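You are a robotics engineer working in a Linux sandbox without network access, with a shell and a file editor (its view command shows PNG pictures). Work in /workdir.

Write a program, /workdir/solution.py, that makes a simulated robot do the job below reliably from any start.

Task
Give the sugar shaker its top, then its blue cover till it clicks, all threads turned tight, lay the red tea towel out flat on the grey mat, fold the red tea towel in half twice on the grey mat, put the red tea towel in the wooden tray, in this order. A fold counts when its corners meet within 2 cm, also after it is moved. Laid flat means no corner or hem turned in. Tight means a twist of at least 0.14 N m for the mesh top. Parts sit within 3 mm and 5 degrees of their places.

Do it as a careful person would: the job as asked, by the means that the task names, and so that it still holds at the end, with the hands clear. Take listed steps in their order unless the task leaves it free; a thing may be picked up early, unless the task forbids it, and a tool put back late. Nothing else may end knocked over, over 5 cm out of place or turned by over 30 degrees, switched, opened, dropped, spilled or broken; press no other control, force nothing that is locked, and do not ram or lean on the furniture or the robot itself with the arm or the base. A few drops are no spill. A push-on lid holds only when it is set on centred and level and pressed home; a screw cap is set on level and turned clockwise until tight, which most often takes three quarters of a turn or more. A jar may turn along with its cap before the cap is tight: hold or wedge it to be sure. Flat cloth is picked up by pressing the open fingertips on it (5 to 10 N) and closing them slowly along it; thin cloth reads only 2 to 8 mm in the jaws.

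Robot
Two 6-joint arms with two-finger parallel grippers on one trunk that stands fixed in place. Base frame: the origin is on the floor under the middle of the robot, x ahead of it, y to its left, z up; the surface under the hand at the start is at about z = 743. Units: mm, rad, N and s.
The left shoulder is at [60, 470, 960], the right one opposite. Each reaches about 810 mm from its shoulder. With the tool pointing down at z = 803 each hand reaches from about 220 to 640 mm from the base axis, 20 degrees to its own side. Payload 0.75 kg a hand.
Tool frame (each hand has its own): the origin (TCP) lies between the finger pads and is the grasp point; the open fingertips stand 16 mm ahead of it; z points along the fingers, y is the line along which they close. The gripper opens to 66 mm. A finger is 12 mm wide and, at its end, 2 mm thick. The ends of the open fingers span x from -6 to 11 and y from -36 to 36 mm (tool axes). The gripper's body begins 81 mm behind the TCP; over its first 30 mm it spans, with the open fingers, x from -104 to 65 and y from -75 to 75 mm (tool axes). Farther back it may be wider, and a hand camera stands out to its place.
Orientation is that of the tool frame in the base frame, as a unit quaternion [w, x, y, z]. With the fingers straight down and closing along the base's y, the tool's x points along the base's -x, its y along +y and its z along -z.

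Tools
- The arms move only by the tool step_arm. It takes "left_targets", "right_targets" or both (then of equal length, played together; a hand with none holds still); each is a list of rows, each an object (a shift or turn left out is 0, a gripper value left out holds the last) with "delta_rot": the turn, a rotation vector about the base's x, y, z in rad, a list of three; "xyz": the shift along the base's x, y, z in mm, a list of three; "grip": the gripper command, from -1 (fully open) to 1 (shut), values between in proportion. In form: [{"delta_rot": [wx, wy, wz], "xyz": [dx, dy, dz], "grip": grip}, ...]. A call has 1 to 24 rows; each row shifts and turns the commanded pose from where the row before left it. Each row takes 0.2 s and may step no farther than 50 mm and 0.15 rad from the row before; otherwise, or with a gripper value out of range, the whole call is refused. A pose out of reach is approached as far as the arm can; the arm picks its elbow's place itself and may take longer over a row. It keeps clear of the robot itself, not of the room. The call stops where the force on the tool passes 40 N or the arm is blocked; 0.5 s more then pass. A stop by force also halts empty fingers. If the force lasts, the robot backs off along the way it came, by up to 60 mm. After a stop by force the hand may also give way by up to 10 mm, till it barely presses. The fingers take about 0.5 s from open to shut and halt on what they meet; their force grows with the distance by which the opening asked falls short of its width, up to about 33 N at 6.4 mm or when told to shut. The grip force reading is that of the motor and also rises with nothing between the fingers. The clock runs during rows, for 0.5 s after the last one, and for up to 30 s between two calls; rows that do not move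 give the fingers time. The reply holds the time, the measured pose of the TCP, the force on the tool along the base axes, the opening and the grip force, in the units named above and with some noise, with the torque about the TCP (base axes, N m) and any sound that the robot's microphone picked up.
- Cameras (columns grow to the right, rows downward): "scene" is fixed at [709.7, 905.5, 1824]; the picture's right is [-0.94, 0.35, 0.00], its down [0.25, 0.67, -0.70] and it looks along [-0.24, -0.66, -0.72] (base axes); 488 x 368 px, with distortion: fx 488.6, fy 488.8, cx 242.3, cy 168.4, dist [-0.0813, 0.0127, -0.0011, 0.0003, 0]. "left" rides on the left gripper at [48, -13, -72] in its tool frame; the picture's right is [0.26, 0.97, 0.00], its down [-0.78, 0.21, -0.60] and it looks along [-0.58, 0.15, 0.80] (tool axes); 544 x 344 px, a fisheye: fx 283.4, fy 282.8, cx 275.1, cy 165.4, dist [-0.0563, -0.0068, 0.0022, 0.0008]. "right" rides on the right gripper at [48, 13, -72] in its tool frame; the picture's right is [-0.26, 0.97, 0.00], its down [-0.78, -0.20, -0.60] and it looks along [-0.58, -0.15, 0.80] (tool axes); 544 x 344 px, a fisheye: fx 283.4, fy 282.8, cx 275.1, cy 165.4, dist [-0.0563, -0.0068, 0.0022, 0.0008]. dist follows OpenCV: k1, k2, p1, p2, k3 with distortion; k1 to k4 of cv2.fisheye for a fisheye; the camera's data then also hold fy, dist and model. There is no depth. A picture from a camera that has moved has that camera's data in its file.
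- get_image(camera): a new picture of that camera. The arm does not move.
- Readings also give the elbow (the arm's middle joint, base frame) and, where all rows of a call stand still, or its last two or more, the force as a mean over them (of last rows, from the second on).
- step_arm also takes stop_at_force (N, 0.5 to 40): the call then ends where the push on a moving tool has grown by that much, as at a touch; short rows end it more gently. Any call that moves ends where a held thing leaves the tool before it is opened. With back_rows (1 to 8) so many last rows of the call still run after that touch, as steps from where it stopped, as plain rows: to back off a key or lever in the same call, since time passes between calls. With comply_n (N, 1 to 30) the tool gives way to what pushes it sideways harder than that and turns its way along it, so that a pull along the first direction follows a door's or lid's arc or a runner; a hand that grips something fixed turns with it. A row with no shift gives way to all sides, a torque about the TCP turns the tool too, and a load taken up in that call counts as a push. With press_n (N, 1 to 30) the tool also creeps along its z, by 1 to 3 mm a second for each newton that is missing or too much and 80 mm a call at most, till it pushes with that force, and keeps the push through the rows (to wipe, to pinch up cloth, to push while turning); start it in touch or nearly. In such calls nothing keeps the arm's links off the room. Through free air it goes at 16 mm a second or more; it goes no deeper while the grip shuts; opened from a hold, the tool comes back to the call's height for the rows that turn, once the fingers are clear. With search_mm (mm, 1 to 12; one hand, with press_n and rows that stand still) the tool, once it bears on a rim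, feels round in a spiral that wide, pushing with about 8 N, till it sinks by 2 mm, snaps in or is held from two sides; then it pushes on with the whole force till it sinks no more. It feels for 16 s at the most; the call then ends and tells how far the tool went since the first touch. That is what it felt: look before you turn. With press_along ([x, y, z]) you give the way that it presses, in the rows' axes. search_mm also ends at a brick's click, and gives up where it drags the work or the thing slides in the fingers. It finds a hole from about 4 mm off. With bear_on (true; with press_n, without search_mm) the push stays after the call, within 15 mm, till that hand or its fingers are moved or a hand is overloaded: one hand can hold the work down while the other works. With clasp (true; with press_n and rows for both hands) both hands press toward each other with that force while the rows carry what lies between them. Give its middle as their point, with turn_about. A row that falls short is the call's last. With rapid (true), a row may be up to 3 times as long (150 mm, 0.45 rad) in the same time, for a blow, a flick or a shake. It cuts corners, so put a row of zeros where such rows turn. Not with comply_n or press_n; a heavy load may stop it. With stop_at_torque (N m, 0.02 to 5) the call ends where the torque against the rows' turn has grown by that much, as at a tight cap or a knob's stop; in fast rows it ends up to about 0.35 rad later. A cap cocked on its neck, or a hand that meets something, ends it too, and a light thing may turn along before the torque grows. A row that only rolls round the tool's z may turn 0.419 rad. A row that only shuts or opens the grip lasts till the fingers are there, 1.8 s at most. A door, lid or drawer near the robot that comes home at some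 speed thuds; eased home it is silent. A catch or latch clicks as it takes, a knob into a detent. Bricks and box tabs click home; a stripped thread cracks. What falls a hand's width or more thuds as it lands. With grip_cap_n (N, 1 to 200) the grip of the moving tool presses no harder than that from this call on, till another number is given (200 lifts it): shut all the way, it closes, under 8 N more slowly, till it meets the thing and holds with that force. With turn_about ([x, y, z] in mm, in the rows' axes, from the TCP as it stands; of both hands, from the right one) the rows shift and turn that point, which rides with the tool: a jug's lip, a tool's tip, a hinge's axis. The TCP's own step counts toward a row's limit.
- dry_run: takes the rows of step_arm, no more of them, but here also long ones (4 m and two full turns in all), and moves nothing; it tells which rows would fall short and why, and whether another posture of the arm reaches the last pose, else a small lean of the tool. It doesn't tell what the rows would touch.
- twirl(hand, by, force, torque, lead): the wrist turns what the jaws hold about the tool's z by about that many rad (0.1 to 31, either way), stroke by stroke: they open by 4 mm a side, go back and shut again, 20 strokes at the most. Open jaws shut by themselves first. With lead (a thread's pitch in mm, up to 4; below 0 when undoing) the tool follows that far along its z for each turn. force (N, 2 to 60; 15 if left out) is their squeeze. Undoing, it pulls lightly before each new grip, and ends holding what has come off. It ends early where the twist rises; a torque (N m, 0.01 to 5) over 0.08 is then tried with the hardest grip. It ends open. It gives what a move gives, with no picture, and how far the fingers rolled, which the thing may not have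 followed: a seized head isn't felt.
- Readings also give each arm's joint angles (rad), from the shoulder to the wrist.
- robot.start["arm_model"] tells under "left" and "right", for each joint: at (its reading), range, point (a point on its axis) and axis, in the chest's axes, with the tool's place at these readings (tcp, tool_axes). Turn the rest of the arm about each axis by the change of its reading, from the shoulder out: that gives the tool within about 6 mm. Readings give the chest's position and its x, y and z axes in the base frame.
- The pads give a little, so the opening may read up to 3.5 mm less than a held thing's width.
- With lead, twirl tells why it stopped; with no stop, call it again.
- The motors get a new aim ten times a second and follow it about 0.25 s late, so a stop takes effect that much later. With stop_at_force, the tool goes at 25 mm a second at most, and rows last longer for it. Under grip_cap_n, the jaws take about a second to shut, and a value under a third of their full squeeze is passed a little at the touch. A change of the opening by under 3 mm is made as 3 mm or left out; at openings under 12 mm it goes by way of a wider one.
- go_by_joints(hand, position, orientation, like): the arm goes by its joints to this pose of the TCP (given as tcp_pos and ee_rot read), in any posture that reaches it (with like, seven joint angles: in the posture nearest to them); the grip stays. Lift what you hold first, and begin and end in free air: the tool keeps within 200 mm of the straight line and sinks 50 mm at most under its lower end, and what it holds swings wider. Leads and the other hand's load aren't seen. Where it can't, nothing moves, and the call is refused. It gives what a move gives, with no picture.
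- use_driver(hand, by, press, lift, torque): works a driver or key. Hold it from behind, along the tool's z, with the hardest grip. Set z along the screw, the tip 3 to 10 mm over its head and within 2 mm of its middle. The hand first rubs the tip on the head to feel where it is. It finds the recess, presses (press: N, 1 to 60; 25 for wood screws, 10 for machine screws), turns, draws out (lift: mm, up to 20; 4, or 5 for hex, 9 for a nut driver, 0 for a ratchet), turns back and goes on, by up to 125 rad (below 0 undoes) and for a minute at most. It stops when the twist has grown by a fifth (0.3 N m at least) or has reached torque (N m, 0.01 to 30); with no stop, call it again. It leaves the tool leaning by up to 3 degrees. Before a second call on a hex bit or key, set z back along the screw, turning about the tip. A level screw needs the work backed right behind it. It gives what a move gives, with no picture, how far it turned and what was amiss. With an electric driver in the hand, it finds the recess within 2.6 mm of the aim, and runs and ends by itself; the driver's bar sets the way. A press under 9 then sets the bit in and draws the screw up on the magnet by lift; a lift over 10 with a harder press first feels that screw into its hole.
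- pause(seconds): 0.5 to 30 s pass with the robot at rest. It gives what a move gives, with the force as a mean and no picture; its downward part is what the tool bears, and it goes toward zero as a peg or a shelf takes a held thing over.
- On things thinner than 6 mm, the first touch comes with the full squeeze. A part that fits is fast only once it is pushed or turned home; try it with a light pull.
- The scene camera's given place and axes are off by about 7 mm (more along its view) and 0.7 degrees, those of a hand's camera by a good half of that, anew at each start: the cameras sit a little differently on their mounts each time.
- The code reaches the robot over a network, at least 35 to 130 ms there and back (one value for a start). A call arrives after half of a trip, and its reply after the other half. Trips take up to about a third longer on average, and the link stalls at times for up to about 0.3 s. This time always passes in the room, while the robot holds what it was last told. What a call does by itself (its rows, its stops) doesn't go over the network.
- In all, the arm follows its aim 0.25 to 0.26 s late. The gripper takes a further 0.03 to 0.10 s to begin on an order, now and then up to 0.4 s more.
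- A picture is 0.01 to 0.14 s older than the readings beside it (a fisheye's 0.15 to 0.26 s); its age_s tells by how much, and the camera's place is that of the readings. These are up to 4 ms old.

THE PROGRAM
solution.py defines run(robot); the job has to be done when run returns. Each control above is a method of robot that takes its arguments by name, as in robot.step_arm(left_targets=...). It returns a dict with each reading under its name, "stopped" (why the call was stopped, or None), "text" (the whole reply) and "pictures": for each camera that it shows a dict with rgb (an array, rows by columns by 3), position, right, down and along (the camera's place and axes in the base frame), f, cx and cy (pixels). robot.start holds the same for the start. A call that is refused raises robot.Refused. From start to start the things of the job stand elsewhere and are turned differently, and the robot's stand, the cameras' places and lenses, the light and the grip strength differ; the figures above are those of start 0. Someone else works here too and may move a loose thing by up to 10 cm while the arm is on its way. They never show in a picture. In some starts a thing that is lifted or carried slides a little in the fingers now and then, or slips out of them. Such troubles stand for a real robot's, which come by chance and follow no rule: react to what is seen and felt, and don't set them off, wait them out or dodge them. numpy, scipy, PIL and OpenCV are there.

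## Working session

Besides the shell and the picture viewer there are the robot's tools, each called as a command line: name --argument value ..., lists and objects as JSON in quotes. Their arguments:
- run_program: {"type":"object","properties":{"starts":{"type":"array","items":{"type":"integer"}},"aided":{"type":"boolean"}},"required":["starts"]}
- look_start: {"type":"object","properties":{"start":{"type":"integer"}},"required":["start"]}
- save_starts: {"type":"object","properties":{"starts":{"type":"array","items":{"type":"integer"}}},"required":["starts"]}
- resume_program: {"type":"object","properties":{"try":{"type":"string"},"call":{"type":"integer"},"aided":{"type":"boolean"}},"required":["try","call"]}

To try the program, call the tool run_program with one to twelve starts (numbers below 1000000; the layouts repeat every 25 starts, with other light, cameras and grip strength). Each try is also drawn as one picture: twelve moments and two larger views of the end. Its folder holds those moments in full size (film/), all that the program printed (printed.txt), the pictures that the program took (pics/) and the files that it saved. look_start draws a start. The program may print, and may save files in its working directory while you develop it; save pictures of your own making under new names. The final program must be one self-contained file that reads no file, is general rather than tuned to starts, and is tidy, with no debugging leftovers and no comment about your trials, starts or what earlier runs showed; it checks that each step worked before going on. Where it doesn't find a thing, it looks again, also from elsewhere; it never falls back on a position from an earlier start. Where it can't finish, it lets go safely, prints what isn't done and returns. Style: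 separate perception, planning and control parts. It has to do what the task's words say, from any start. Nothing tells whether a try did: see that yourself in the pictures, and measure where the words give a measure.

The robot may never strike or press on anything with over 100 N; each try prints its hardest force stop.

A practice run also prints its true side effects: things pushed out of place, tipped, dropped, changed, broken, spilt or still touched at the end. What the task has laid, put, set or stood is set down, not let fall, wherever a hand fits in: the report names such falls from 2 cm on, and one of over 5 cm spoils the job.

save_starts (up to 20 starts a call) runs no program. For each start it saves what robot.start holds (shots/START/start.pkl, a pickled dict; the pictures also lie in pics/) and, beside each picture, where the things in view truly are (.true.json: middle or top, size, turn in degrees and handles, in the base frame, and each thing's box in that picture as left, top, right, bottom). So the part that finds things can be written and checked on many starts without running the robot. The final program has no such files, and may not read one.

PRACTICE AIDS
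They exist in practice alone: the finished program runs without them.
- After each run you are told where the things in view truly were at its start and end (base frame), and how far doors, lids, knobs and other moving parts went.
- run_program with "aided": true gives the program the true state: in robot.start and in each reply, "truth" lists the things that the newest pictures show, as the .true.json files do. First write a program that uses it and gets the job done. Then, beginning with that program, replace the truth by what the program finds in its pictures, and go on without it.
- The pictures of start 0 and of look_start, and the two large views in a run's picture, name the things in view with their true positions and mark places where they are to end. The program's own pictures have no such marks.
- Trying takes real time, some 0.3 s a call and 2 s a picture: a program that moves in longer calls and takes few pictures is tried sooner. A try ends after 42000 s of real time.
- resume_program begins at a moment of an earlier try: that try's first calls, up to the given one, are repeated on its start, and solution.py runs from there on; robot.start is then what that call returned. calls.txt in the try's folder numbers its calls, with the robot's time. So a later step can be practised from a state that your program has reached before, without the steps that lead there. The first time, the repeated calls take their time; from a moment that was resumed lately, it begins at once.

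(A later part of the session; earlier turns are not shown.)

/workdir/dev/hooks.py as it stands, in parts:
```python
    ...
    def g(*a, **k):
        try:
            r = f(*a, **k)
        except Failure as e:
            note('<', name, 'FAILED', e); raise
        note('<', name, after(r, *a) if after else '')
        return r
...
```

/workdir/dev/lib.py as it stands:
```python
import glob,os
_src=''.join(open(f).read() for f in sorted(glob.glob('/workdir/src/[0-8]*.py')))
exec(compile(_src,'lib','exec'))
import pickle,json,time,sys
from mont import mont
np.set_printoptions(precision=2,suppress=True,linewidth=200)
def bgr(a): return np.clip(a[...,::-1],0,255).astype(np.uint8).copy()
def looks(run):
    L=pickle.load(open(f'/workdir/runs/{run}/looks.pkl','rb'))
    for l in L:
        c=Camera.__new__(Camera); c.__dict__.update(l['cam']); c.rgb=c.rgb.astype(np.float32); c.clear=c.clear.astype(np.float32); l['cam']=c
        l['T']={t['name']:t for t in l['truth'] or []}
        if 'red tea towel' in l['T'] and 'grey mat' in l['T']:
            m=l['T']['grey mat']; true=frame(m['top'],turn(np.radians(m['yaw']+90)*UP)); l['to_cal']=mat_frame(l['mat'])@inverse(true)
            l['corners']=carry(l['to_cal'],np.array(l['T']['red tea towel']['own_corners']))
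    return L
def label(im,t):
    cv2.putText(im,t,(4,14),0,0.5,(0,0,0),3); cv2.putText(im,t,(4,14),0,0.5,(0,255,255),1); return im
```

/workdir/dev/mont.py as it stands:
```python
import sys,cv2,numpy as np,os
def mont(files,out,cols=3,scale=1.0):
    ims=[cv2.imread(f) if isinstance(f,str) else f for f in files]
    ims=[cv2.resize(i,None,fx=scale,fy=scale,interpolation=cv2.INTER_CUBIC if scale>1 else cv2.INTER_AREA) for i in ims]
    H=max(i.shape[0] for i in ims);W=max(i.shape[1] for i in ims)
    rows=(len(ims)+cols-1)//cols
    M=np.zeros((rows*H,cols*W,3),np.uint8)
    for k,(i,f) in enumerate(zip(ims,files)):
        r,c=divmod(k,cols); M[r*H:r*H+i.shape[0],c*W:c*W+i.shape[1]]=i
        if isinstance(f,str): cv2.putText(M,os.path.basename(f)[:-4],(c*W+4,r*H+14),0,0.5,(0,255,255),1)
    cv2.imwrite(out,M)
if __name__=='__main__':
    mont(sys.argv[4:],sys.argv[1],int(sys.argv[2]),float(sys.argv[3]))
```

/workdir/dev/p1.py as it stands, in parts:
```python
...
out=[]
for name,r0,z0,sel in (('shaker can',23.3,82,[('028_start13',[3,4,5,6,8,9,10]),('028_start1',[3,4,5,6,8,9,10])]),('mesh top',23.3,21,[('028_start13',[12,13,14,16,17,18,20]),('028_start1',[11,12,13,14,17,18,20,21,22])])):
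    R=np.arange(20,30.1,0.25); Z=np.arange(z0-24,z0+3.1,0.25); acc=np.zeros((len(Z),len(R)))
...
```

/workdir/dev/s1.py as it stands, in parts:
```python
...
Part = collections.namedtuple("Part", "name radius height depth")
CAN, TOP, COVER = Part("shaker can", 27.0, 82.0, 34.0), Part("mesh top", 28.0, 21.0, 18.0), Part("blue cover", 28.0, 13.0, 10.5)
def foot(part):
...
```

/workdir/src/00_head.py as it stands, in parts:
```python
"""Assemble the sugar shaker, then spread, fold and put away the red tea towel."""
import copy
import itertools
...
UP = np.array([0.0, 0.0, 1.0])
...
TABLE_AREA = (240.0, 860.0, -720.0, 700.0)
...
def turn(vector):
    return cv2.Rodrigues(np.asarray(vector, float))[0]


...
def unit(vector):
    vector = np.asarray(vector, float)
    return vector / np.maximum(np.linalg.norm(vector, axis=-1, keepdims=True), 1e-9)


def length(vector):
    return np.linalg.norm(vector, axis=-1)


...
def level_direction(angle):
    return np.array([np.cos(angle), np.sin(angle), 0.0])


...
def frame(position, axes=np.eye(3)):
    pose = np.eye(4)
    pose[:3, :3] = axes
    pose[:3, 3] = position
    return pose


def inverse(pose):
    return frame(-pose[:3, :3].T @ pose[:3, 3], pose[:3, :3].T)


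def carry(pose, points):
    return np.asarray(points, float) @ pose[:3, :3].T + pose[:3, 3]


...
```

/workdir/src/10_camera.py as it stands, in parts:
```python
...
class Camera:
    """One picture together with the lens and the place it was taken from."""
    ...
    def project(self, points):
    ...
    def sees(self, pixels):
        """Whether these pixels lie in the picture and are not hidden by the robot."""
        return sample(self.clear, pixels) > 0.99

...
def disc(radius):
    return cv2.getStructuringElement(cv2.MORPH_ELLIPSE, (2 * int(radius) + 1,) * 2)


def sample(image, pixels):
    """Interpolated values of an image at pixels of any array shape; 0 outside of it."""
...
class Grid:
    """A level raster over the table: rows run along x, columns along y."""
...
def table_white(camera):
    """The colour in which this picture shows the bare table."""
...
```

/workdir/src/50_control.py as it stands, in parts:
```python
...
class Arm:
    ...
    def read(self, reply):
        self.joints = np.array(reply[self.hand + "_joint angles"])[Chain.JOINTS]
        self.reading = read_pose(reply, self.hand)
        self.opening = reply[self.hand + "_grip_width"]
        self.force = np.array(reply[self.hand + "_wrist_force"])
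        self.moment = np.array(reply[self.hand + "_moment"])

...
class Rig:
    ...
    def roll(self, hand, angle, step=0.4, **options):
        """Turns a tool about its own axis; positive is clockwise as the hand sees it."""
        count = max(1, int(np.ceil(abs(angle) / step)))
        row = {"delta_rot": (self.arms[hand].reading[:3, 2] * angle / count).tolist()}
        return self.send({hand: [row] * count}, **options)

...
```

View /workdir/view/a.png

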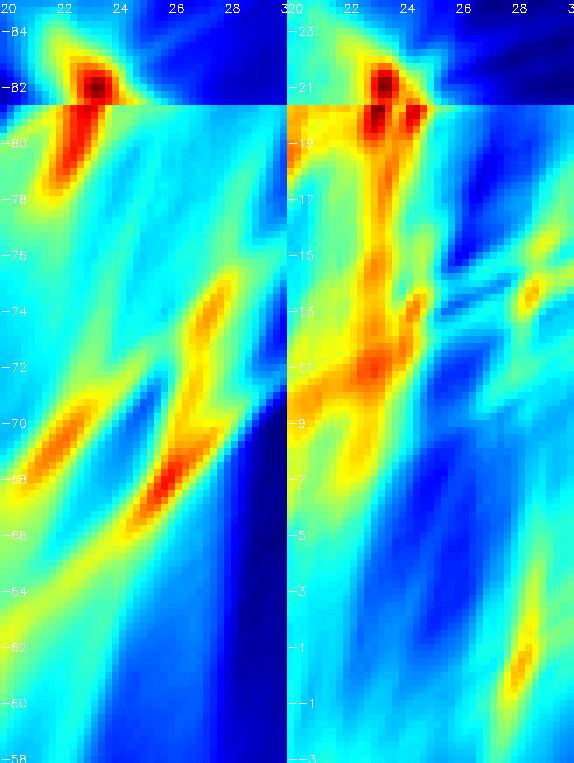

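```bash
cd /workdir && sed -i 's/^import copy$/import collections\nimport copy/' src/00_head.py && cat > src/30_part_vision.py <<'E'

# ======================================================================================
# Perception: the shaker's parts
# ======================================================================================

# Each rim of a round part: its radius, its height, its weight in a fit, and how far it stands out from what rises
# above it (as a slope), which decides how much of its far side shows.
Part = collections.namedtuple("Part", "name radius height grip_depth rims")
CAN = Part("shaker can", 27.0, 82.0, 32.0, [(23.2, 82.0, 3.0, 99.0), (27.0, 69.5, 1.5, 0.0), (27.0, 73.5, 1.0, 0.4)])
TOP = Part("mesh top", 28.0, 21.0, 18.5, [(23.2, 21.0, 2.0, 99.0), (28.0, 0.0, 1.5, 0.0), (28.0, 12.5, 1.0, 0.5),
                                          (24.4, 20.0, 1.0, 1.2), (24.4, 13.0, 1.0, 0.0)])
COVER = Part("blue cover", 28.0, 13.0, 10.5, [(27.5, 12.5, 2.0, 99.0), (28.0, 0.0, 1.5, 0.0)])


class PartView:
    """How well the rims of a part, put at trial places, agree with the edges in one picture."""

    ARCS = 16

    def __init__(self, camera, part):
        self.camera, self.part = camera, part
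        logs = np.log(camera.rgb + 20.0)
        self.blueness = cv2.GaussianBlur(logs[..., 2] - logs[..., 0], (0, 0), 1.0)
        self.shade = self.blueness if part is COVER else logs.mean(2)
        self.slopes = {}

    def slope(self, blur):
        blur = round(blur, 1)
        if blur not in self.slopes:
            self.slopes[blur] = blur * np.dstack(np.gradient(cv2.GaussianBlur(self.shade, (0, 0), blur))[::-1])
        return self.slopes[blur]

    def agreement(self, places, blur_mm, density):
        """Edge strength and weight of the rims in view, for rows of x, y, z and, optionally, two tilts."""
        camera, rims = self.camera, np.array(self.part.rims, np.float32)[:, :, None]
        angles = np.linspace(0, 2 * np.pi, self.ARCS * density, endpoint=False)
        outward = np.stack([np.cos(angles), np.sin(angles), 0 * angles], 1)
        model = rims[:, 0, None] * outward + rims[:, 1, None] * UP
        points = places[:, None, None, :3] + model
        if places.shape[1] > 3:
            points = points + np.cross(np.pad(places[:, 3:], ((0, 0), (0, 1)))[:, None, None], model - model.mean((0, 1)))
        pixels, sight = camera.project(points), camera.position - points
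        shows = camera.sees(pixels) & (np.sum(sight * outward, -1) > -rims[:, 3] * sight[..., 2])
        along = unit(np.roll(pixels, 1, 2) - np.roll(pixels, -1, 2))
        slope = sample(self.slope(max(0.8, blur_mm * camera.focal[0] / np.median(length(sight[:, 0, 0])))), pixels)
        across = slope[..., 0] * along[..., 1] - slope[..., 1] * along[..., 0]
        arcs = across.shape[:2] + (self.ARCS, density)
        weight = shows.reshape(arcs).all(-1) * rims[:, 2]
        strength = np.sqrt(np.minimum(np.abs(across.reshape(arcs).mean(-1)), 0.12))
        return np.sum(strength * weight, (1, 2)), weight.sum((1, 2))

    def colour_fits(self, places):
        """Whether the part's upper face would have its colour at these places."""
        blueness = sample(self.blueness, self.camera.project(places[:, :3] + self.part.height * UP))
        return blueness > 0.45 if self.part is COVER else np.abs(blueness) < 0.45


def part_scores(views, places, blur_mm, density):
    strength, weight = np.sum([view.agreement(places, blur_mm, density) for view in views], axis=0)
    return strength / np.maximum(weight, 0.7 * PartView.ARCS * views[0].part.rims[0][2] + 8.0)


def spot_part(cameras, part, area, z):
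    """The likeliest places of the part's foot in an area, the best first."""
    views, grid = [PartView(camera, part) for camera in cameras], Grid(area, 3.0)
    places = np.dstack([grid.xy, np.full(grid.xy.shape[:2], z)]).reshape(-1, 3)
    likely = np.any([view.camera.sees(view.camera.project(places + part.height * UP)) & view.colour_fits(places)
                     for view in views], axis=0)
    scores = np.zeros(len(places), np.float32)
    for batch in np.array_split(np.flatnonzero(likely), 1 + likely.sum() // 4000) if likely.any() else []:
        scores[batch] = part_scores(views, places[batch], 1.5, 2)
    scores = scores.reshape(grid.xy.shape[:2])
    peaks = np.flatnonzero((scores == cv2.dilate(scores, disc(6))) & (scores > 0))
    return places[peaks[np.argsort(-scores.flat[peaks])]]


def fit_part(cameras, part, guess, spread):
    """The best place near a guess, its score, and how far that stands out; the spread is of x, y, z and tilts."""
    views = [PartView(camera, part) for camera in cameras]
    spread = np.array(spread, float)
    guess = place = np.r_[guess, np.zeros(len(spread) - 3)]
    steps = np.array([1.0, 1.0, 1.0, 0.03, 0.03])[:len(spread)]
    wide = np.mgrid[-2.5 * spread[0]:2.5 * spread[0] + 0.1:1.5, -2.5 * spread[1]:2.5 * spread[1] + 0.1:1.5]
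    moves = np.pad(wide.reshape(2, -1).T, ((0, 0), (0, len(spread) - 2)))
    near = np.array(list(itertools.product((0, -1, 1), repeat=len(spread)))) * steps
    for moves, blur in [(moves, 1.0)] + [(near * size, max(0.7 * size, 0.3)) for size in np.repeat([1.0, 0.5, 0.2], 4)]:
        places = place + moves
        scores = part_scores(views, places, blur, 5)
        place = places[np.argmax(scores - 0.002 * np.sum(((places - guess) / spread) ** 2, 1))]
    around = [np.pad(4.0 * level_direction(angle), (0, len(spread) - 3)) for angle in np.arange(0, 6.2, 0.785)]
    scores = part_scores(views, place + np.array([0 * place] + around), 0.5, 5)
    fits = any(view.colour_fits(place[None])[0] for view in views)
    return place, fits * scores[0], fits * (scores[0] - scores[1:].mean())
E
cat > dev/p2.py <<'E'
from lib import *
np.set_printoptions(precision=1)
def foot(l,p):
    t=l['T'][p.name]; return carry(l['to_cal'],np.array([*t['centre'][:2],t['foot_top_z'][0]]))
for run in sys.argv[1:]:
    for i,l in enumerate(looks(run)):
        if l['name']=='scene' or 'to_cal' not in l: continue
        for p in (CAN,TOP,COVER):
            c=foot(l,p); cam=l['cam']
            if length(c-cam.position)>420 or not cam.sees(cam.project(c[None]+p.height*UP))[0]: continue
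            t0=time.time(); s=spot_part([cam],p,(c[0]-130,c[0]+130,c[1]-130,c[1]+130),c[2]); t1=time.time()
            if not len(s): print(run,i,p.name,'none'); continue
            r=[fit_part([cam],p,g,(3,3,1.5)) for g in s[:3]]
            print(run,i,l['tag'],p.name,f'd{length(c-cam.position):.0f}',' | '.join(f"{q[0]-c} {q[1]:.3f} {q[2]:.3f}" for q in r),f'{t1-t0:.1f} {(time.time()-t1)/3:.2f}')
E
cd dev; python3 p2.py 028_start13 028_start1
```

```text
028_start13 1 over shaker can d303 [-1.8 -1.7  0.1] 0.274 0.120 | [50.3 19.8 -2. ] 0.214 0.049 | [-40.9  14.7  -0.4] 0.167 0.030 0.1 0.02
028_start13 1 over mesh top d372 [-4.  -1.2  0.7] 0.239 0.037 | [-76.1 -19.    1.8] 0.219 0.043 | [-126.5   13.5    0.5] 0.196 0.028 0.1 0.02
028_start13 2 over blue cover d305 [ 0.5 -0.5  0. ] 0.304 0.066 0.0 0.00
028_start13 3 far shaker can d256 [-1.  -1.5  1. ] 0.276 0.141 | [ -82.2 -131.6    1.3] 0.222 0.052 | [-29.   33.8  -1. ] 0.185 0.058 0.0 0.02
028_start13 3 far mesh top d306 [-1.3 -1.8  0.2] 0.254 0.061 | [-98.   -7.3  -0.2] 0.158 0.027 | [-132.5   82.8   -0.5] 0.156 0.032 0.1 0.02
028_start13 4 near shaker can d216 [ 0.  -1.2 -1.7] 0.304 0.153 | [-22.7  88.   -1.7] 0.175 0.041 | [-32.5  44.1   1.2] 0.172 0.050 0.0 0.02
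028_start13 4 near mesh top d263 [ 0.4 -1.3 -1. ] 0.255 0.081 | [-120.8  -46.3    0. ] 0.195 0.044 | [ -95.2 -100.2    0. ] 0.193 0.044 0.1 0.02
028_start13 5 around shaker can d148 [-1.  -0.8  0.2] 0.296 0.154 | [41.2  9.2  1.8] 0.146 0.040 | [ 44.7 -45.2   0.3] 0.130 0.042 0.0 0.02
028_start13 6 shut shaker can d147 [ 0.3 -2.5 -1. ] 0.263 0.133 | [40.1 13.5  2.2] 0.159 0.052 | [ 46.3 -35.8  -0.3] 0.127 0.029 0.0 0.02
028_start13 7 held shaker can d164 [  23.  -126.8    0.7] 0.202 0.042 | [  -6.  -126.5    0.5] 0.195 0.042 | [16.3  2.5 -0.3] 0.216 0.086 0.0 0.02
028_start13 8 down shaker can d154 [ 1.5 -0.2 -0.8] 0.262 0.128 | [ 16.6 -98.6  -0.3] 0.134 0.047 | [56.2  9.3  0. ] 0.120 0.030 0.0 0.02
028_start13 9 opened shaker can d154 [-0.7 -1.8  0.8] 0.272 0.113 | [ 62. 110.  -1.] 0.139 0.028 | [60.4  1.6 -1.5] 0.123 0.030 0.0 0.02
028_start13 10 left shaker can d207 [ 0.3 -1.5 -0.5] 0.249 0.107 | [   3.2 -119.7   -1.3] 0.153 0.040 | [-63.   77.2  -0.2] 0.131 0.033 0.0 0.02
028_start13 11 far mesh top d209 [-0.3 -1.7 -0.7] 0.262 0.084 | [86.5  0.8  0.3] 0.135 0.006 | [90.  53.1  0.5] 0.123 0.012 0.1 0.02
028_start13 12 near mesh top d143 [ 0.7 -1.3 -1.2] 0.282 0.104 | [29.9 26.5 -0.2] 0.139 0.022 | [ 63.8 -12.5   1.5] 0.126 0.009 0.1 0.02
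028_start13 13 around mesh top d101 [ 0.6 -1.2 -0.8] 0.257 0.077 | [-44.    9.3   0. ] 0.200 0.046 | [26.6 39.4 -0.2] 0.136 0.032 0.0 0.02
028_start13 14 shut mesh top d101 [ 0.6 -1.  -0.7] 0.269 0.079 | [27.   0.5  0. ] 0.138 0.028 | [-51.7 -31.2  -0.8] 0.117 0.043 0.0 0.03
028_start13 15 held mesh top d107 [ 1.7  1.5 -0.7] 0.246 0.091 | [34.3 83.3  1.2] 0.182 0.034 | [ 79.3 122.3   0. ] 0.165 0.012 0.1 0.02
028_start13 16 down mesh top d104 [ 64.1 110.1   0.8] 0.189 0.012 | [115.6  35.3   1.2] 0.154 0.023 | [100.8  87.3  -1.5] 0.139 0.002 0.1 0.02
028_start13 17 opened mesh top d105 [ 48.5 120.5   0. ] 0.166 0.017 | [114.8  20.    1.2] 0.137 0.005 | [98.2 86.5 -2. ] 0.142 0.005 0.1 0.02
028_start13 18 left mesh top d152 [-82.3  26.8  -0.4] 0.154 0.026 | [-0.5 -0.7  1. ] 0.190 0.054 | [-25.7 -21.2  -3.3] 0.164 0.033 0.1 0.02
028_start13 19 far mesh top d210 [0.5 2.2 1. ] 0.199 0.052 | [-22.   72.5   0. ] 0.127 0.013 | [21.5 53.  -0.5] 0.144 0.037 0.1 0.02
028_start13 20 near mesh top d143 [ 0.5  2.5 -0.5] 0.237 0.064 | [31.5 45.3 -0.3] 0.169 0.033 | [-12.5  19.5  -0.3] 0.159 0.014 0.1 0.02
028_start13 21 around mesh top d123 [31.5 43.5  0. ] 0.200 0.045 | [ 0.3  1.7 -0.1] 0.260 0.075 | [-134.8  -19.2    0.1] 0.170 0.037 0.1 0.02
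028_start13 22 shut mesh top d125 [0.  2.  0.7] 0.261 0.094 | [33.5  7.2 -0.3] 0.140 0.011 | [-23.8 100.9   0.4] 0.105 0.011 0.0 0.02
028_start13 23 held mesh top d125 [1.8 2.  0.9] 0.253 0.082 | [37.   6.8 -0.1] 0.142 0.023 | [ -45.  -135.3    1.5] 0.133 0.028 0.0 0.03
028_start1 1 over shaker can d355 [ -75.2 -129.    -2.3] 0.199 0.065 | [-0.9 -0.7 -0.3] 0.194 0.061 | [-131.3 -100.8   -0.4] 0.135 0.009 0.0 0.02
028_start1 1 over mesh top d308 [-0.4 -3.2 -0.2] 0.253 0.068 | [-125.3  -49.2    0.5] 0.193 0.034 | [-83.7  42.5   0.2] 0.147 0.017 0.1 0.02
028_start1 2 over blue cover d337 [0.3 1.2 0.2] 0.302 0.056 0.0 0.00
028_start1 3 far shaker can d243 [ 1.4 -2.8 -2.7] 0.271 0.126 | [-32.5  -5.4  -0.5] 0.129 0.014 | [-29.   38.5   0.5] 0.122 0.026 0.1 0.02
028_start1 3 far mesh top d249 [-0.2 -3.  -0.3] 0.270 0.107 | [ 63.3 132.8   0.2] 0.154 0.017 | [ 88.3 118.5   0.5] 0.154 0.026 0.1 0.02
028_start1 4 near shaker can d195 [ 0.4 -3.8 -0.6] 0.272 0.136 | [-30.9  37.7   2.3] 0.160 0.043 | [-35.8  -2.3  -1.1] 0.135 0.020 0.0 0.02
028_start1 4 near mesh top d209 [-0.7 -3.8  0.2] 0.299 0.123 | [ 81.5 109.    0. ] 0.164 0.023 | [ 18.2 118.   -0.7] 0.162 0.048 0.1 0.02
028_start1 5 around shaker can d136 [ 1.1 -2.7  0.2] 0.276 0.105 | [26.2  2.  -0.2] 0.128 0.022 | [ 63.  -21.5  -0.5] 0.077 0.011 0.0 0.02
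028_start1 6 shut shaker can d136 [ 1.5 -2.   0. ] 0.313 0.145 | [-35.6 -10.3  -2.2] 0.118 0.039 | [-31.3 -77.8   0. ] 0.090 0.038 0.0 0.02
028_start1 7 held shaker can d136 [ 1.3  0.6 -0.3] 0.282 0.127 | [27.8 19.8  0.7] 0.207 0.026 | [32.4 62.2 -0.2] 0.179 0.026 0.0 0.02
028_start1 8 down shaker can d136 [0.1 0.8 0.2] 0.301 0.138 | [ 61.2 104.7  -0.3] 0.191 0.014 | [60.  64.7  0. ] 0.204 0.032 0.0 0.02
028_start1 9 opened shaker can d136 [61.4 66.4 -0.2] 0.205 0.030 | [ 63.2 130.   -0.5] 0.182 0.016 | [ 1.2  0.5 -0.2] 0.282 0.105 0.0 0.02
028_start1 10 left shaker can d197 [ 1.4 -0.1 -0.8] 0.254 0.118 | [  55.4 -107.8   -1.1] 0.191 0.034 | [   8.9 -108.8    0.1] 0.000 0.000 0.1 0.02
028_start1 11 far mesh top d209 [-1.1 -2.4  0.7] 0.229 0.066 | [-44.   -6.5   0.5] 0.112 0.017 | [-24.  118.   -0.2] 0.103 0.014 0.1 0.02
028_start1 12 near mesh top d145 [ 0.  -3.5 -0.7] 0.252 0.070 | [-44.2   1.3  -0.8] 0.140 0.021 | [70.2 67.7 -1.5] 0.130 0.031 0.1 0.03
028_start1 13 around mesh top d103 [-0.2 -3.2  0.5] 0.265 0.084 | [56.  51.8 -1.5] 0.175 0.041 | [-13.5  23.5   0.5] 0.179 0.029 0.0 0.02
028_start1 14 shut mesh top d102 [ 0.  -2.7  0.8] 0.276 0.091 | [-45.8 -10.   -0.5] 0.159 0.032 | [104.   52.5   2. ] 0.120 0.020 0.0 0.03
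028_start1 15 held mesh top d102 [ 0.8 -0.3 -0.3] 0.263 0.101 | [-59.3  -9.5  -1.1] 0.189 0.066 | [-55.7  18.8   0.2] 0.151 0.036 0.1 0.03
028_start1 16 down mesh top d103 [-0.2 -0.3  1.2] 0.252 0.085 | [-56.5  -9.3   0.3] 0.185 0.086 | [-39.5 -28.    0.5] 0.153 0.044 0.1 0.03
028_start1 17 opened mesh top d102 [ 0.8 -0.5  0.2] 0.268 0.091 | [ 16.1 104.3  -0.9] 0.142 0.026 | [-38.3 -28.3  -0.3] 0.161 0.048 0.1 0.03
028_start1 18 left mesh top d145 [ 0.7 -0.8  0.4] 0.234 0.081 | [-93.2  32.5   0.3] 0.142 0.018 | [-72.7  69.5   0.6] 0.144 0.031 0.1 0.02
028_start1 19 far mesh top d211 [ -2.5 -66.    0. ] 0.160 0.029 | [0.2 0.7 0.4] 0.209 0.053 | [  49.3 -129.3    1. ] 0.159 0.042 0.1 0.02
028_start1 20 near mesh top d145 [-0.5  2.  -1. ] 0.267 0.086 | [-130.8   67.5    0.7] 0.172 0.026 | [-131.8   22.     1.1] 0.182 0.037 0.1 0.02
028_start1 21 around mesh top d106 [ 0.5  2.3 -0.2] 0.282 0.060 | [-114.3   65.     1.4] 0.177 0.043 | [-125.    -4.8   -1.3] 0.142 0.012 0.1 0.02
028_start1 22 shut mesh top d106 [-1.2  2.7 -1.2] 0.284 0.067 | [-111.    60.5    1.7] 0.158 0.018 | [-115.5  -49.     1.2] 0.167 0.038 0.1 0.02
028_start1 23 held mesh top d106 [0.  0.5 0.2] 0.307 0.110 | [-123.   -54.2    0. ] 0.160 0.013 | [-91.9 -52.2  -0.5] 0.179 0.049 0.1 0.02
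```

```bash
cd /workdir && python3 - <<'E'
p='src/30_part_vision.py'; s=open(p).read()
s=s.replace("""        strength = np.sqrt(np.minimum(np.abs(across.reshape(arcs).mean(-1)), 0.12))
""","""        edge, steepness = np.abs(across.reshape(arcs).mean(-1)), length(slope).reshape(arcs).mean(-1)
        strength = (edge / (steepness + EPS)) ** POW * np.minimum(edge / 0.1, 1.0) ** MAG
""")
open(p,'w').write(s)
E
cat > dev/p3.py <<'E'
import lib
from lib import *
np.set_printoptions(precision=2)
def foot(l,p):
    t=l['T'][p.name]; return carry(l['to_cal'],np.array([*t['centre'][:2],t['foot_top_z'][0]]))
LL=[(run,i,l) for run in sys.argv[1:] for i,l in enumerate(looks(run)) if l['name']!='scene' and 'to_cal' in l and l['opening'][l['name']]>60]
for par in ((0.003,0,0.5),(0.003,4,0.0),(0.003,4,0.25),(0.001,4,0.0),(0.001,8,0.0),(0.001,6,0.2),(0.003,2,0.25)):
  lib.EPS,lib.POW,lib.MAG=par; R={CAN.name:[],TOP.name:[]}
  for run,i,l in LL:
        for p in (CAN,TOP):
            c=foot(l,p); cam=l['cam']
            if length(c-cam.position)>420 or cam.sees(cam.project(c+p.height*UP+23*np.array([level_direction(a) for a in range(6)]))).mean()<0.7: continue
            s=spot_part([cam],p,(c[0]-130,c[0]+130,c[1]-130,c[1]+130),c[2])
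            d=length(s-c); rank=np.argmax(d<8) if (d<8).any() else 99
            f=max(fit_part([cam],p,g,(3,3,1.5))[1] for g in s[d>12][:3]); t=fit_part([cam],p,c,(3,3,1.5))
            R[p.name].append((rank,t[1],f))
  for k,r in R.items():
    r=np.array(r); print(par,k,'rank',r[:,0][r[:,0]>0].astype(int),'true',np.percentile(r[:,1],[0,10,50]),'false',np.percentile(r[:,2],[50,90,100]),'ratio',np.percentile(r[:,1]/r[:,2],[0,10,50]))
E
cd dev; python3 p3.py 028_start13 028_start1
```

```text
(0.003, 0, 0.5) shaker can rank [2] true [0.75 0.76 0.84] false [0.49 0.63 0.65] ratio [1.27 1.29 1.64]
(0.003, 0, 0.5) mesh top rank [ 3  1  1  1 99] true [0.59 0.62 0.77] false [0.52 0.61 0.66] ratio [1.11 1.2  1.46]
(0.003, 4, 0.0) shaker can rank [3] true [0.57 0.66 0.73] false [0.36 0.5  0.59] ratio [1.37 1.5  2.  ]
(0.003, 4, 0.0) mesh top rank [5] true [0.44 0.53 0.62] false [0.38 0.49 0.54] ratio [0.94 1.18 1.57]
(0.003, 4, 0.25) shaker can rank [2] true [0.55 0.62 0.68] false [0.34 0.47 0.53] ratio [1.42 1.51 2.06]
(0.003, 4, 0.25) mesh top rank [4] true [0.39 0.48 0.59] false [0.31 0.43 0.5 ] ratio [0.99 1.3  1.72]
(0.001, 4, 0.0) shaker can rank [ 1 99  6] true [0.63 0.73 0.8 ] false [0.44 0.61 0.74] ratio [1.22 1.33 1.77]
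(0.001, 4, 0.0) mesh top rank [1 4 1 1 1 1] true [0.46 0.59 0.71] false [0.51 0.61 0.63] ratio [0.79 1.07 1.35]
(0.001, 8, 0.0) shaker can rank [1 5] true [0.56 0.64 0.7 ] false [0.35 0.48 0.61] ratio [1.35 1.52 2.03]
(0.001, 8, 0.0) mesh top rank [1 5 1 1 1] true [0.4  0.51 0.6 ] false [0.38 0.48 0.52] ratio [0.84 1.11 1.56]
(0.001, 6, 0.2) shaker can rank [3] true [0.56 0.66 0.71] false [0.36 0.49 0.59] ratio [1.36 1.5  2.06]
(0.001, 6, 0.2) mesh top rank [4 1] true [0.41 0.53 0.62] false [0.35 0.45 0.52] ratio [0.9  1.2  1.69]
(0.003, 2, 0.25) shaker can rank [2] true [0.65 0.69 0.77] false [0.4  0.55 0.61] ratio [1.34 1.44 1.99]
(0.003, 2, 0.25) mesh top rank [4] true [0.49 0.58 0.67] false [0.41 0.53 0.58] ratio [1.03 1.25 1.52]
```

```bash
cd /workdir && sed -i 's/(steepness + EPS)) \*\* POW \* np.minimum(edge \/ 0.1, 1.0) \*\* MAG/(steepness + 0.003)) ** 4 * np.minimum(edge \/ 0.1, 1.0) ** 0.25/' src/30_part_vision.py && cat > dev/p4.py <<'E'
from lib import *
np.set_printoptions(precision=0)
for s in range(40):
    st=pickle.load(open(f'/workdir/shots/{s}/start.pkl','rb')); T={t['name']:t for t in json.load(open(f'/workdir/shots/{s}/pics/000_scene.true.json'))['things']}
    cam=Camera(st['pictures']['scene']); o=[]; t0=time.time()
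    for p in (CAN,TOP,COVER):
        if p.name not in T: o.append('missing'); continue
        c=np.array([*T[p.name]['centre'][:2],740]); r=spot_part([cam],p,TABLE_AREA,740.); d=length(r-c)
        rank=np.argmax(d<35) if (d<35).any() else 99
        sc=part_scores([PartView(cam,p)],r[:8],1.5,2)
        o.append(f"{rank} e{d.min():.0f} {sc[min(rank,len(sc)-1)]:.2f}/{sc[int(rank==0)] if len(sc)>1 else 0:.2f}"+(f" {r[0][:2]}" if rank else ''))
    print(s,' | '.join(o),f'{time.time()-t0:.1f}')
E
cd dev; python3 p4.py
```

```text
0 14 e17 0.47/0.71 [723. 276.] | 2 e14 0.56/0.65 [ 612. -354.] | 0 e9 0.23/0.00 2.7
1 14 e31 0.44/0.73 [ 621. -411.] | 0 e25 0.69/0.54 | 0 e33 0.90/0.00 3.0
2 1 e6 0.50/0.71 [ 636. -477.] | 0 e7 0.69/0.51 | 0 e5 0.88/0.00 3.2
3 2 e20 0.53/0.76 [ 627. -315.] | 1 e18 0.54/0.72 [ 633. -372.] | 0 e17 0.88/0.00 2.9
4 1 e9 0.52/0.76 [ 612. -483.] | 0 e9 0.72/0.57 | 0 e16 0.87/0.00 2.9
numpy/_core/fromnumeric.py:3860: RuntimeWarning: Mean of empty slice.
  return _methods._mean(a, axis=axis, dtype=dtype,
numpy/_core/_methods.py:144: RuntimeWarning: invalid value encountered in scalar divide
  ret = ret.dtype.type(ret / rcount)
Traceback (most recent call last):
  File "/workdir/dev/p4.py", line 11, in <module>
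    o.append(f"{rank} e{d.min():.0f} {sc[min(rank,len(sc)-1)]:.2f}/{sc[int(rank==0)] if len(sc)>1 else 0:.2f}"+(f" {r[0][:2]}" if rank else ''))
                        ~~~~~^^
ValueError: zero-size array to reduction operation minimum which has no identity
```

```bash
cd /workdir && cat > dev/p4.py <<'E'
from lib import *
np.set_printoptions(precision=2)
for s in range(40):
    st=pickle.load(open(f'/workdir/shots/{s}/start.pkl','rb')); T={t['name']:t for t in json.load(open(f'/workdir/shots/{s}/pics/000_scene.true.json'))['things']}
    cam=Camera(st['pictures']['scene']); o=[]; w=table_white(cam)+20; v=PartView(cam,COVER)
    for n in (COVER.name,TOP.name):
        if n not in T: o.append('missing'); continue
        b=T[n]['box']; o.append(f"{v.blueness[(b[1]+b[3])//2-2,(b[0]+b[2])//2]:.2f}")
    m=cam.project(np.array([T['grey mat']['top']])+[80,0,0]); c=np.array([*T[TOP.name]['centre'][:2],740]); r=spot_part([cam],TOP,TABLE_AREA,740.); d=length(r-c)
    cc=np.array([*T[CAN.name]['centre'][:2],740]); r2=spot_part([cam],CAN,TABLE_AREA,740.)
    print(s,*o,f"mat {sample(v.blueness,m)[0]:.2f} table {np.log(w[2]/w[0]):.2f}",'top',np.argmax(d<40), 'can by top',np.argmax(length(r-cc)<130),'by can',np.argmax(length(r2-cc)<130),end=' || ' if s%2==0 else '\n')
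E
cd dev; python3 p4.py
```

```text
0 0.36 0.03 mat 0.17 table 0.03 top 2 can by top 0 by can 1 || 1 0.90 -0.01 mat 0.14 table -0.03 top 0 can by top 0 by can 9
2 0.87 -0.08 mat 0.07 table -0.09 top 0 can by top 1 by can 1 || 3 0.60 0.01 mat 0.16 table 0.01 top 1 can by top 0 by can 0
4 0.80 -0.10 mat 0.05 table -0.12 top 0 can by top 0 by can 0 || 5 0.24 -0.07 mat 0.07 table -0.00 top 0 can by top 1 by can 1
6 0.47 -0.07 mat 0.10 table -0.03 top 4 can by top 0 by can 0 || 7 0.86 -0.00 mat 0.13 table -0.02 top 0 can by top 2 by can 1
8 0.91 -0.01 mat 0.14 table 0.04 top 0 can by top 0 by can 8 || 9 0.42 -0.06 mat 0.11 table -0.04 top 2 can by top 0 by can 0
10 0.80 -0.10 mat 0.04 table -0.13 top 0 can by top 0 by can 2 || 11 0.33 -0.03 mat 0.11 table -0.00 top 2 can by top 3 by can 1
12 0.84 -0.01 mat 0.14 table -0.04 top 0 can by top 1 by can 4 || 13 0.76 0.07 mat 0.21 table 0.00 top 0 can by top 0 by can 0
14 0.96 0.03 mat 0.17 table 0.00 top 0 can by top 0 by can 0 || 15 0.81 -0.10 mat 0.04 table -0.10 top 0 can by top 0 by can 8
16 0.49 -0.07 mat 0.06 table -0.02 top 2 can by top 0 by can 0 || 17 0.94 0.03 mat 0.18 table -0.00 top 0 can by top 1 by can 1
18 0.94 0.06 mat 0.20 table 0.02 top 0 can by top 1 by can 1 || 19 0.62 0.08 mat 0.21 table 0.04 top 3 can by top 1 by can 1
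20 0.28 -0.13 mat 0.01 table -0.08 top 122 can by top 1 by can 2 || 21 0.70 0.01 mat 0.16 table -0.01 top 0 can by top 0 by can 1
22 0.93 0.03 mat 0.19 table 0.01 top 0 can by top 2 by can 5 || 23 0.90 -0.02 mat 0.13 table -0.05 top 0 can by top 0 by can 3
24 0.78 -0.16 mat 0.01 table -0.07 top 0 can by top 5 by can 5 || 25 0.88 -0.02 mat 0.11 table -0.05 top 0 can by top 0 by can 2
26 0.81 -0.09 mat 0.06 table -0.11 top 0 can by top 0 by can 1 || 27 0.80 -0.08 mat 0.06 table -0.08 top 0 can by top 1 by can 5
28 1.00 0.12 mat 0.25 table 0.05 top 0 can by top 0 by can 0 || 29 0.59 -0.12 mat 0.05 table -0.10 top 14 can by top 0 by can 0
30 0.25 -0.11 mat 0.04 table -0.00 top 7 can by top 1 by can 4 || 31 0.79 -0.13 mat 0.04 table -0.09 top 0 can by top 0 by can 0
32 0.34 -0.18 mat 0.00 table -0.08 top 3 can by top 1 by can 1 || 33 0.75 -0.12 mat 0.03 table -0.13 top 0 can by top 1 by can 2
34 0.82 -0.06 mat 0.09 table -0.08 top 0 can by top 0 by can 0 || 35 0.75 -0.03 mat 0.11 table -0.03 top 1 can by top 0 by can 0
36 0.83 -0.04 mat 0.11 table -0.06 top 1 can by top 0 by can 1 || 37 0.60 -0.02 mat 0.15 table -0.01 top 142 can by top 0 by can 1
38 0.91 0.03 mat 0.16 table -0.03 top 0 can by top 0 by can 0 || 39 0.84 -0.07 mat 0.08 table -0.08 top 0 can by top 0 by can 0
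```

```bash
cd /workdir && python3 - <<'E'
p='src/30_part_vision.py'; s=open(p).read()
s=s.replace("""        self.blueness = cv2.GaussianBlur(logs[..., 2] - logs[..., 0], (0, 0), 1.0)
""","""        blueness = cv2.GaussianBlur(logs[..., 2] - logs[..., 0], (0, 0), 0.5)
        self.blueness = blueness - np.median(blueness[logs.min(2) >= np.percentile(logs.min(2), 90)])
""").replace("return blueness > 0.45 if self.part is COVER else np.abs(blueness) < 0.45","return blueness > 0.22 if self.part is COVER else np.abs(blueness) < 0.3")
s=s.replace("""        blueness = sample(self.blueness, self.camera.project(places[:, :3] + self.part.height * UP))
""","""        spots = places[:, None, :3] + [[0, 0, self.part.height]] + np.array([[0, 0, 0], [14, 0, 0], [-7, 12, 0], [-7, -12, 0]])
        blueness = sample(self.blueness, self.camera.project(spots)).mean(1)
""")
s=s.replace('''"""The best place near a guess, its score, and how far that stands out; the spread is of x, y, z and tilts."""''','''"""The part's frame near a guess at its foot, and its score; the spread is of x, y, z and, if given, two tilts."""''')
s=s[:s.index("    around = [np.pad")]+'''    score = part_scores(views, place[None], 0.6, 5)[0] * any(view.colour_fits(place[None])[0] for view in views)
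    return frame(place[:3], turn(np.pad(place[3:], (0, 6 - len(place))))), score
'''
s=s.replace("model - model.mean((0, 1)))","model)").replace("scores - 0.002 * np.sum","scores - 0.005 * np.sum")
open(p,'w').write(s)
E
cat > dev/p2.py <<'E'
from lib import *
np.set_printoptions(precision=1)
def foot(l,p):
    t=l['T'][p.name]; return carry(l['to_cal'],np.array([*t['centre'][:2],t['foot_top_z'][0]]))
for run in sys.argv[1:]:
    for i,l in enumerate(looks(run)):
        if l['name']=='scene' or 'to_cal' not in l: continue
        for p in (CAN,TOP,COVER):
            c=foot(l,p); cam=l['cam']
            if length(c-cam.position)>125 and not (p is CAN and length(c-cam.position)<160 and c[2]>750) or l['opening'][l['name']]>60 or not cam.sees(cam.project(c[None]+p.height*UP))[0]: continue
            t0=time.time(); tool=l['poses'][l['name']]
            f,s=fit_part([cam],p,c+[2,-1,1],(3,3,3,0.06,0.06)); g,s2=fit_part([cam],p,c+[2,-1,1],(3,3,3))
            print(run,i,l['tag'],p.name,'tilt',l['T'][p.name]['tilt'],f[:3,3]-c,np.degrees(f[:3,2]@tool[:3,:3]-UP@tool[:3,:3])[:2],f'{s:.2f}',carry(inverse(tool),f[:3,3]),'|',g[:3,3]-c,f'{s2:.2f}',carry(inverse(tool),g[:3,3]),f'{time.time()-t0:.1f}')
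E
cd dev; python3 p2.py 028_start13 028_start1 029_start1
```

```text
028_start13 14 shut mesh top tilt 0 [-2.1  0.8  0. ] [-0.3 -0.5] 0.62 [12.8  1.5 15.3] | [-2.   0.7  0. ] 0.61 [12.8  1.4 15.4] 0.3
028_start13 15 held mesh top tilt 4 [1.4 0.9 1.2] [2.  1.1] 0.59 [17.5 -1.  24.7] | [0.8 0.8 0. ] 0.55 [18.7 -0.6 25.2] 0.2
028_start13 16 down mesh top tilt 0 [1.8 0.3 0.2] [0.2 0.9] 0.40 [17.3 -1.4 22.8] | [0.8 0.  0.5] 0.40 [17.7 -0.9 21.9] 0.2
028_start13 23 held mesh top tilt 0 [1.3 1.4 1.7] [-1.2  0.2] 0.68 [ 14.8 -20.5  37.1] | [1.  1.3 1.9] 0.67 [ 14.4 -20.4  36.9] 0.2
028_start1 7 held shaker can tilt 0 [-1.3 -2.7 -0.3] [-2.2  0.4] 0.76 [27.7 -0.6 59.5] | [ 1.3  0.6 -0.3] 0.72 [23.8 -0.2 61.1] 0.2
028_start1 14 shut mesh top tilt 1 [ 0.5 -2.8  0.3] [0.4 0.9] 0.62 [ 3.5 -1.  16.7] | [ 0.1 -2.7  0.6] 0.62 [ 3.8 -0.8 16.4] 0.2
028_start1 15 held mesh top tilt 0 [ 0.5 -0.5 -0.2] [-0.5 -0.7] 0.64 [ 4.  -0.2 16.9] | [ 0.8 -0.3 -0.5] 0.64 [ 3.6 -0.4 17.2] 0.2
028_start1 16 down mesh top tilt 1 [0.2 0.  0.8] [0.7 0.7] 0.57 [ 3.4 -0.5 16.3] | [-0.2 -0.3  1.2] 0.57 [ 3.9 -0.3 15.9] 0.2
028_start1 22 shut mesh top tilt 0 [1.8 0.7 2.5] [-3.   1.6] 0.65 [ 1.9  0.2 17. ] | [0.5 0.  1.8] 0.60 [ 0.5  0.6 17.7] 0.3
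028_start1 23 held mesh top tilt 1 [0.2 0.4 0.4] [-0.  -1.6] 0.72 [-0.  -0.5 18.7] | [0.  0.5 0.2] 0.70 [-0.2 -0.6 18.9] 0.2
029_start1 0 start mesh top tilt 1 [0.  0.2 0. ] [ 0.  -1.8] 0.72 [-0.3 -0.  19.1] | [-0.2  0.5 -0.2] 0.70 [-0.5 -0.4 19.3] 0.2
029_start1 1 aside mesh top tilt 0 [-0.2  0.3  0.9] [-0.3  0.4] 0.72 [-0.1 -0.4 18.3] | [-0.5  0.3  0.5] 0.70 [-0.4 -0.6 18.7] 0.2
029_start1 2 above mesh top tilt 0 [-0.5 -0.2  1.5] [ 0.2 -0.3] 0.72 [-0.4 -0.2 18.5] | [-0.7  0.2  1.3] 0.71 [-0.3 -0.6 18.7] 0.3
029_start1 3 above mesh top tilt 0 [-1.5  0.9  0.8] [0.8 2.1] 0.69 [-0.4 -1.8 18.5] | [-0.7  0.7  1.5] 0.64 [ 0.1 -1.2 17.8] 0.2
029_start1 4 on mesh top tilt 0 [0.  1.  1.2] [-2.   1.8] 0.64 [ 0.6 -0.2 18.3] | [-1.2  0.7  0.1] 0.62 [-0.6 -0.5 19.4] 0.2
029_start1 5 pressed mesh top tilt 1 [-0.2 -0.3  1. ] [-1. -1.] 0.64 [-0.5 -0.1 17.6] | [-0.8 -0.3  0.8] 0.64 [-1.  -0.4 17.8] 0.2
029_start1 6 turn mesh top tilt 0 [ 0.5 -1.   1.2] [-2.  -0.7] 0.65 [ 0.2  0.3 16.2] | [ 0.  -1.3  1. ] 0.63 [-0.2  0.7 16.4] 0.2
029_start1 7 turn mesh top tilt 0 [ 0.  -0.2  0. ] [ 0.1 -0.2] 0.61 [-0.6 -0.1 15.5] | [ 0.  -0.2  0. ] 0.61 [-0.6 -0.1 15.5] 0.2
029_start1 8 turn mesh top tilt 0 [ 0.3 -1.2  1. ] [-2.3 -0.5] 0.67 [ 0.6 -0.5 14.6] | [ 0.8  0.5 -0.3] 0.65 [-1.2 -0.5 16. ] 0.2
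029_start1 9 turn mesh top tilt 1 [ 0.  -0.2  0. ] [-1.  -0.7] 0.53 [-1.  -0.5 15. ] | [ 0.5  0.  -0.5] 0.54 [-1.6 -0.6 15.5] 0.2
029_start1 10 turn mesh top tilt 0 [ 0.3 -1.2 -0.8] [0.  1.1] 0.59 [-1.6 -1.5 14.5] | [ 0.5 -1.  -1. ] 0.59 [-1.7 -1.3 14.7] 0.2
029_start1 11 turn mesh top tilt 0 [-0.2 -1.2  0. ] [1.2 0.4] 0.58 [-1.9 -0.7 12.5] | [-0.5 -0.3  1. ] 0.57 [-0.9 -0.6 11.5] 0.2
029_start1 12 turn mesh top tilt 0 [ 0.5 -0.2  1.1] [-1.1  0. ] 0.66 [0.1 0.5 9.2] | [1.5 0.5 2. ] 0.62 [1.1 1.1 8.4] 0.2
```

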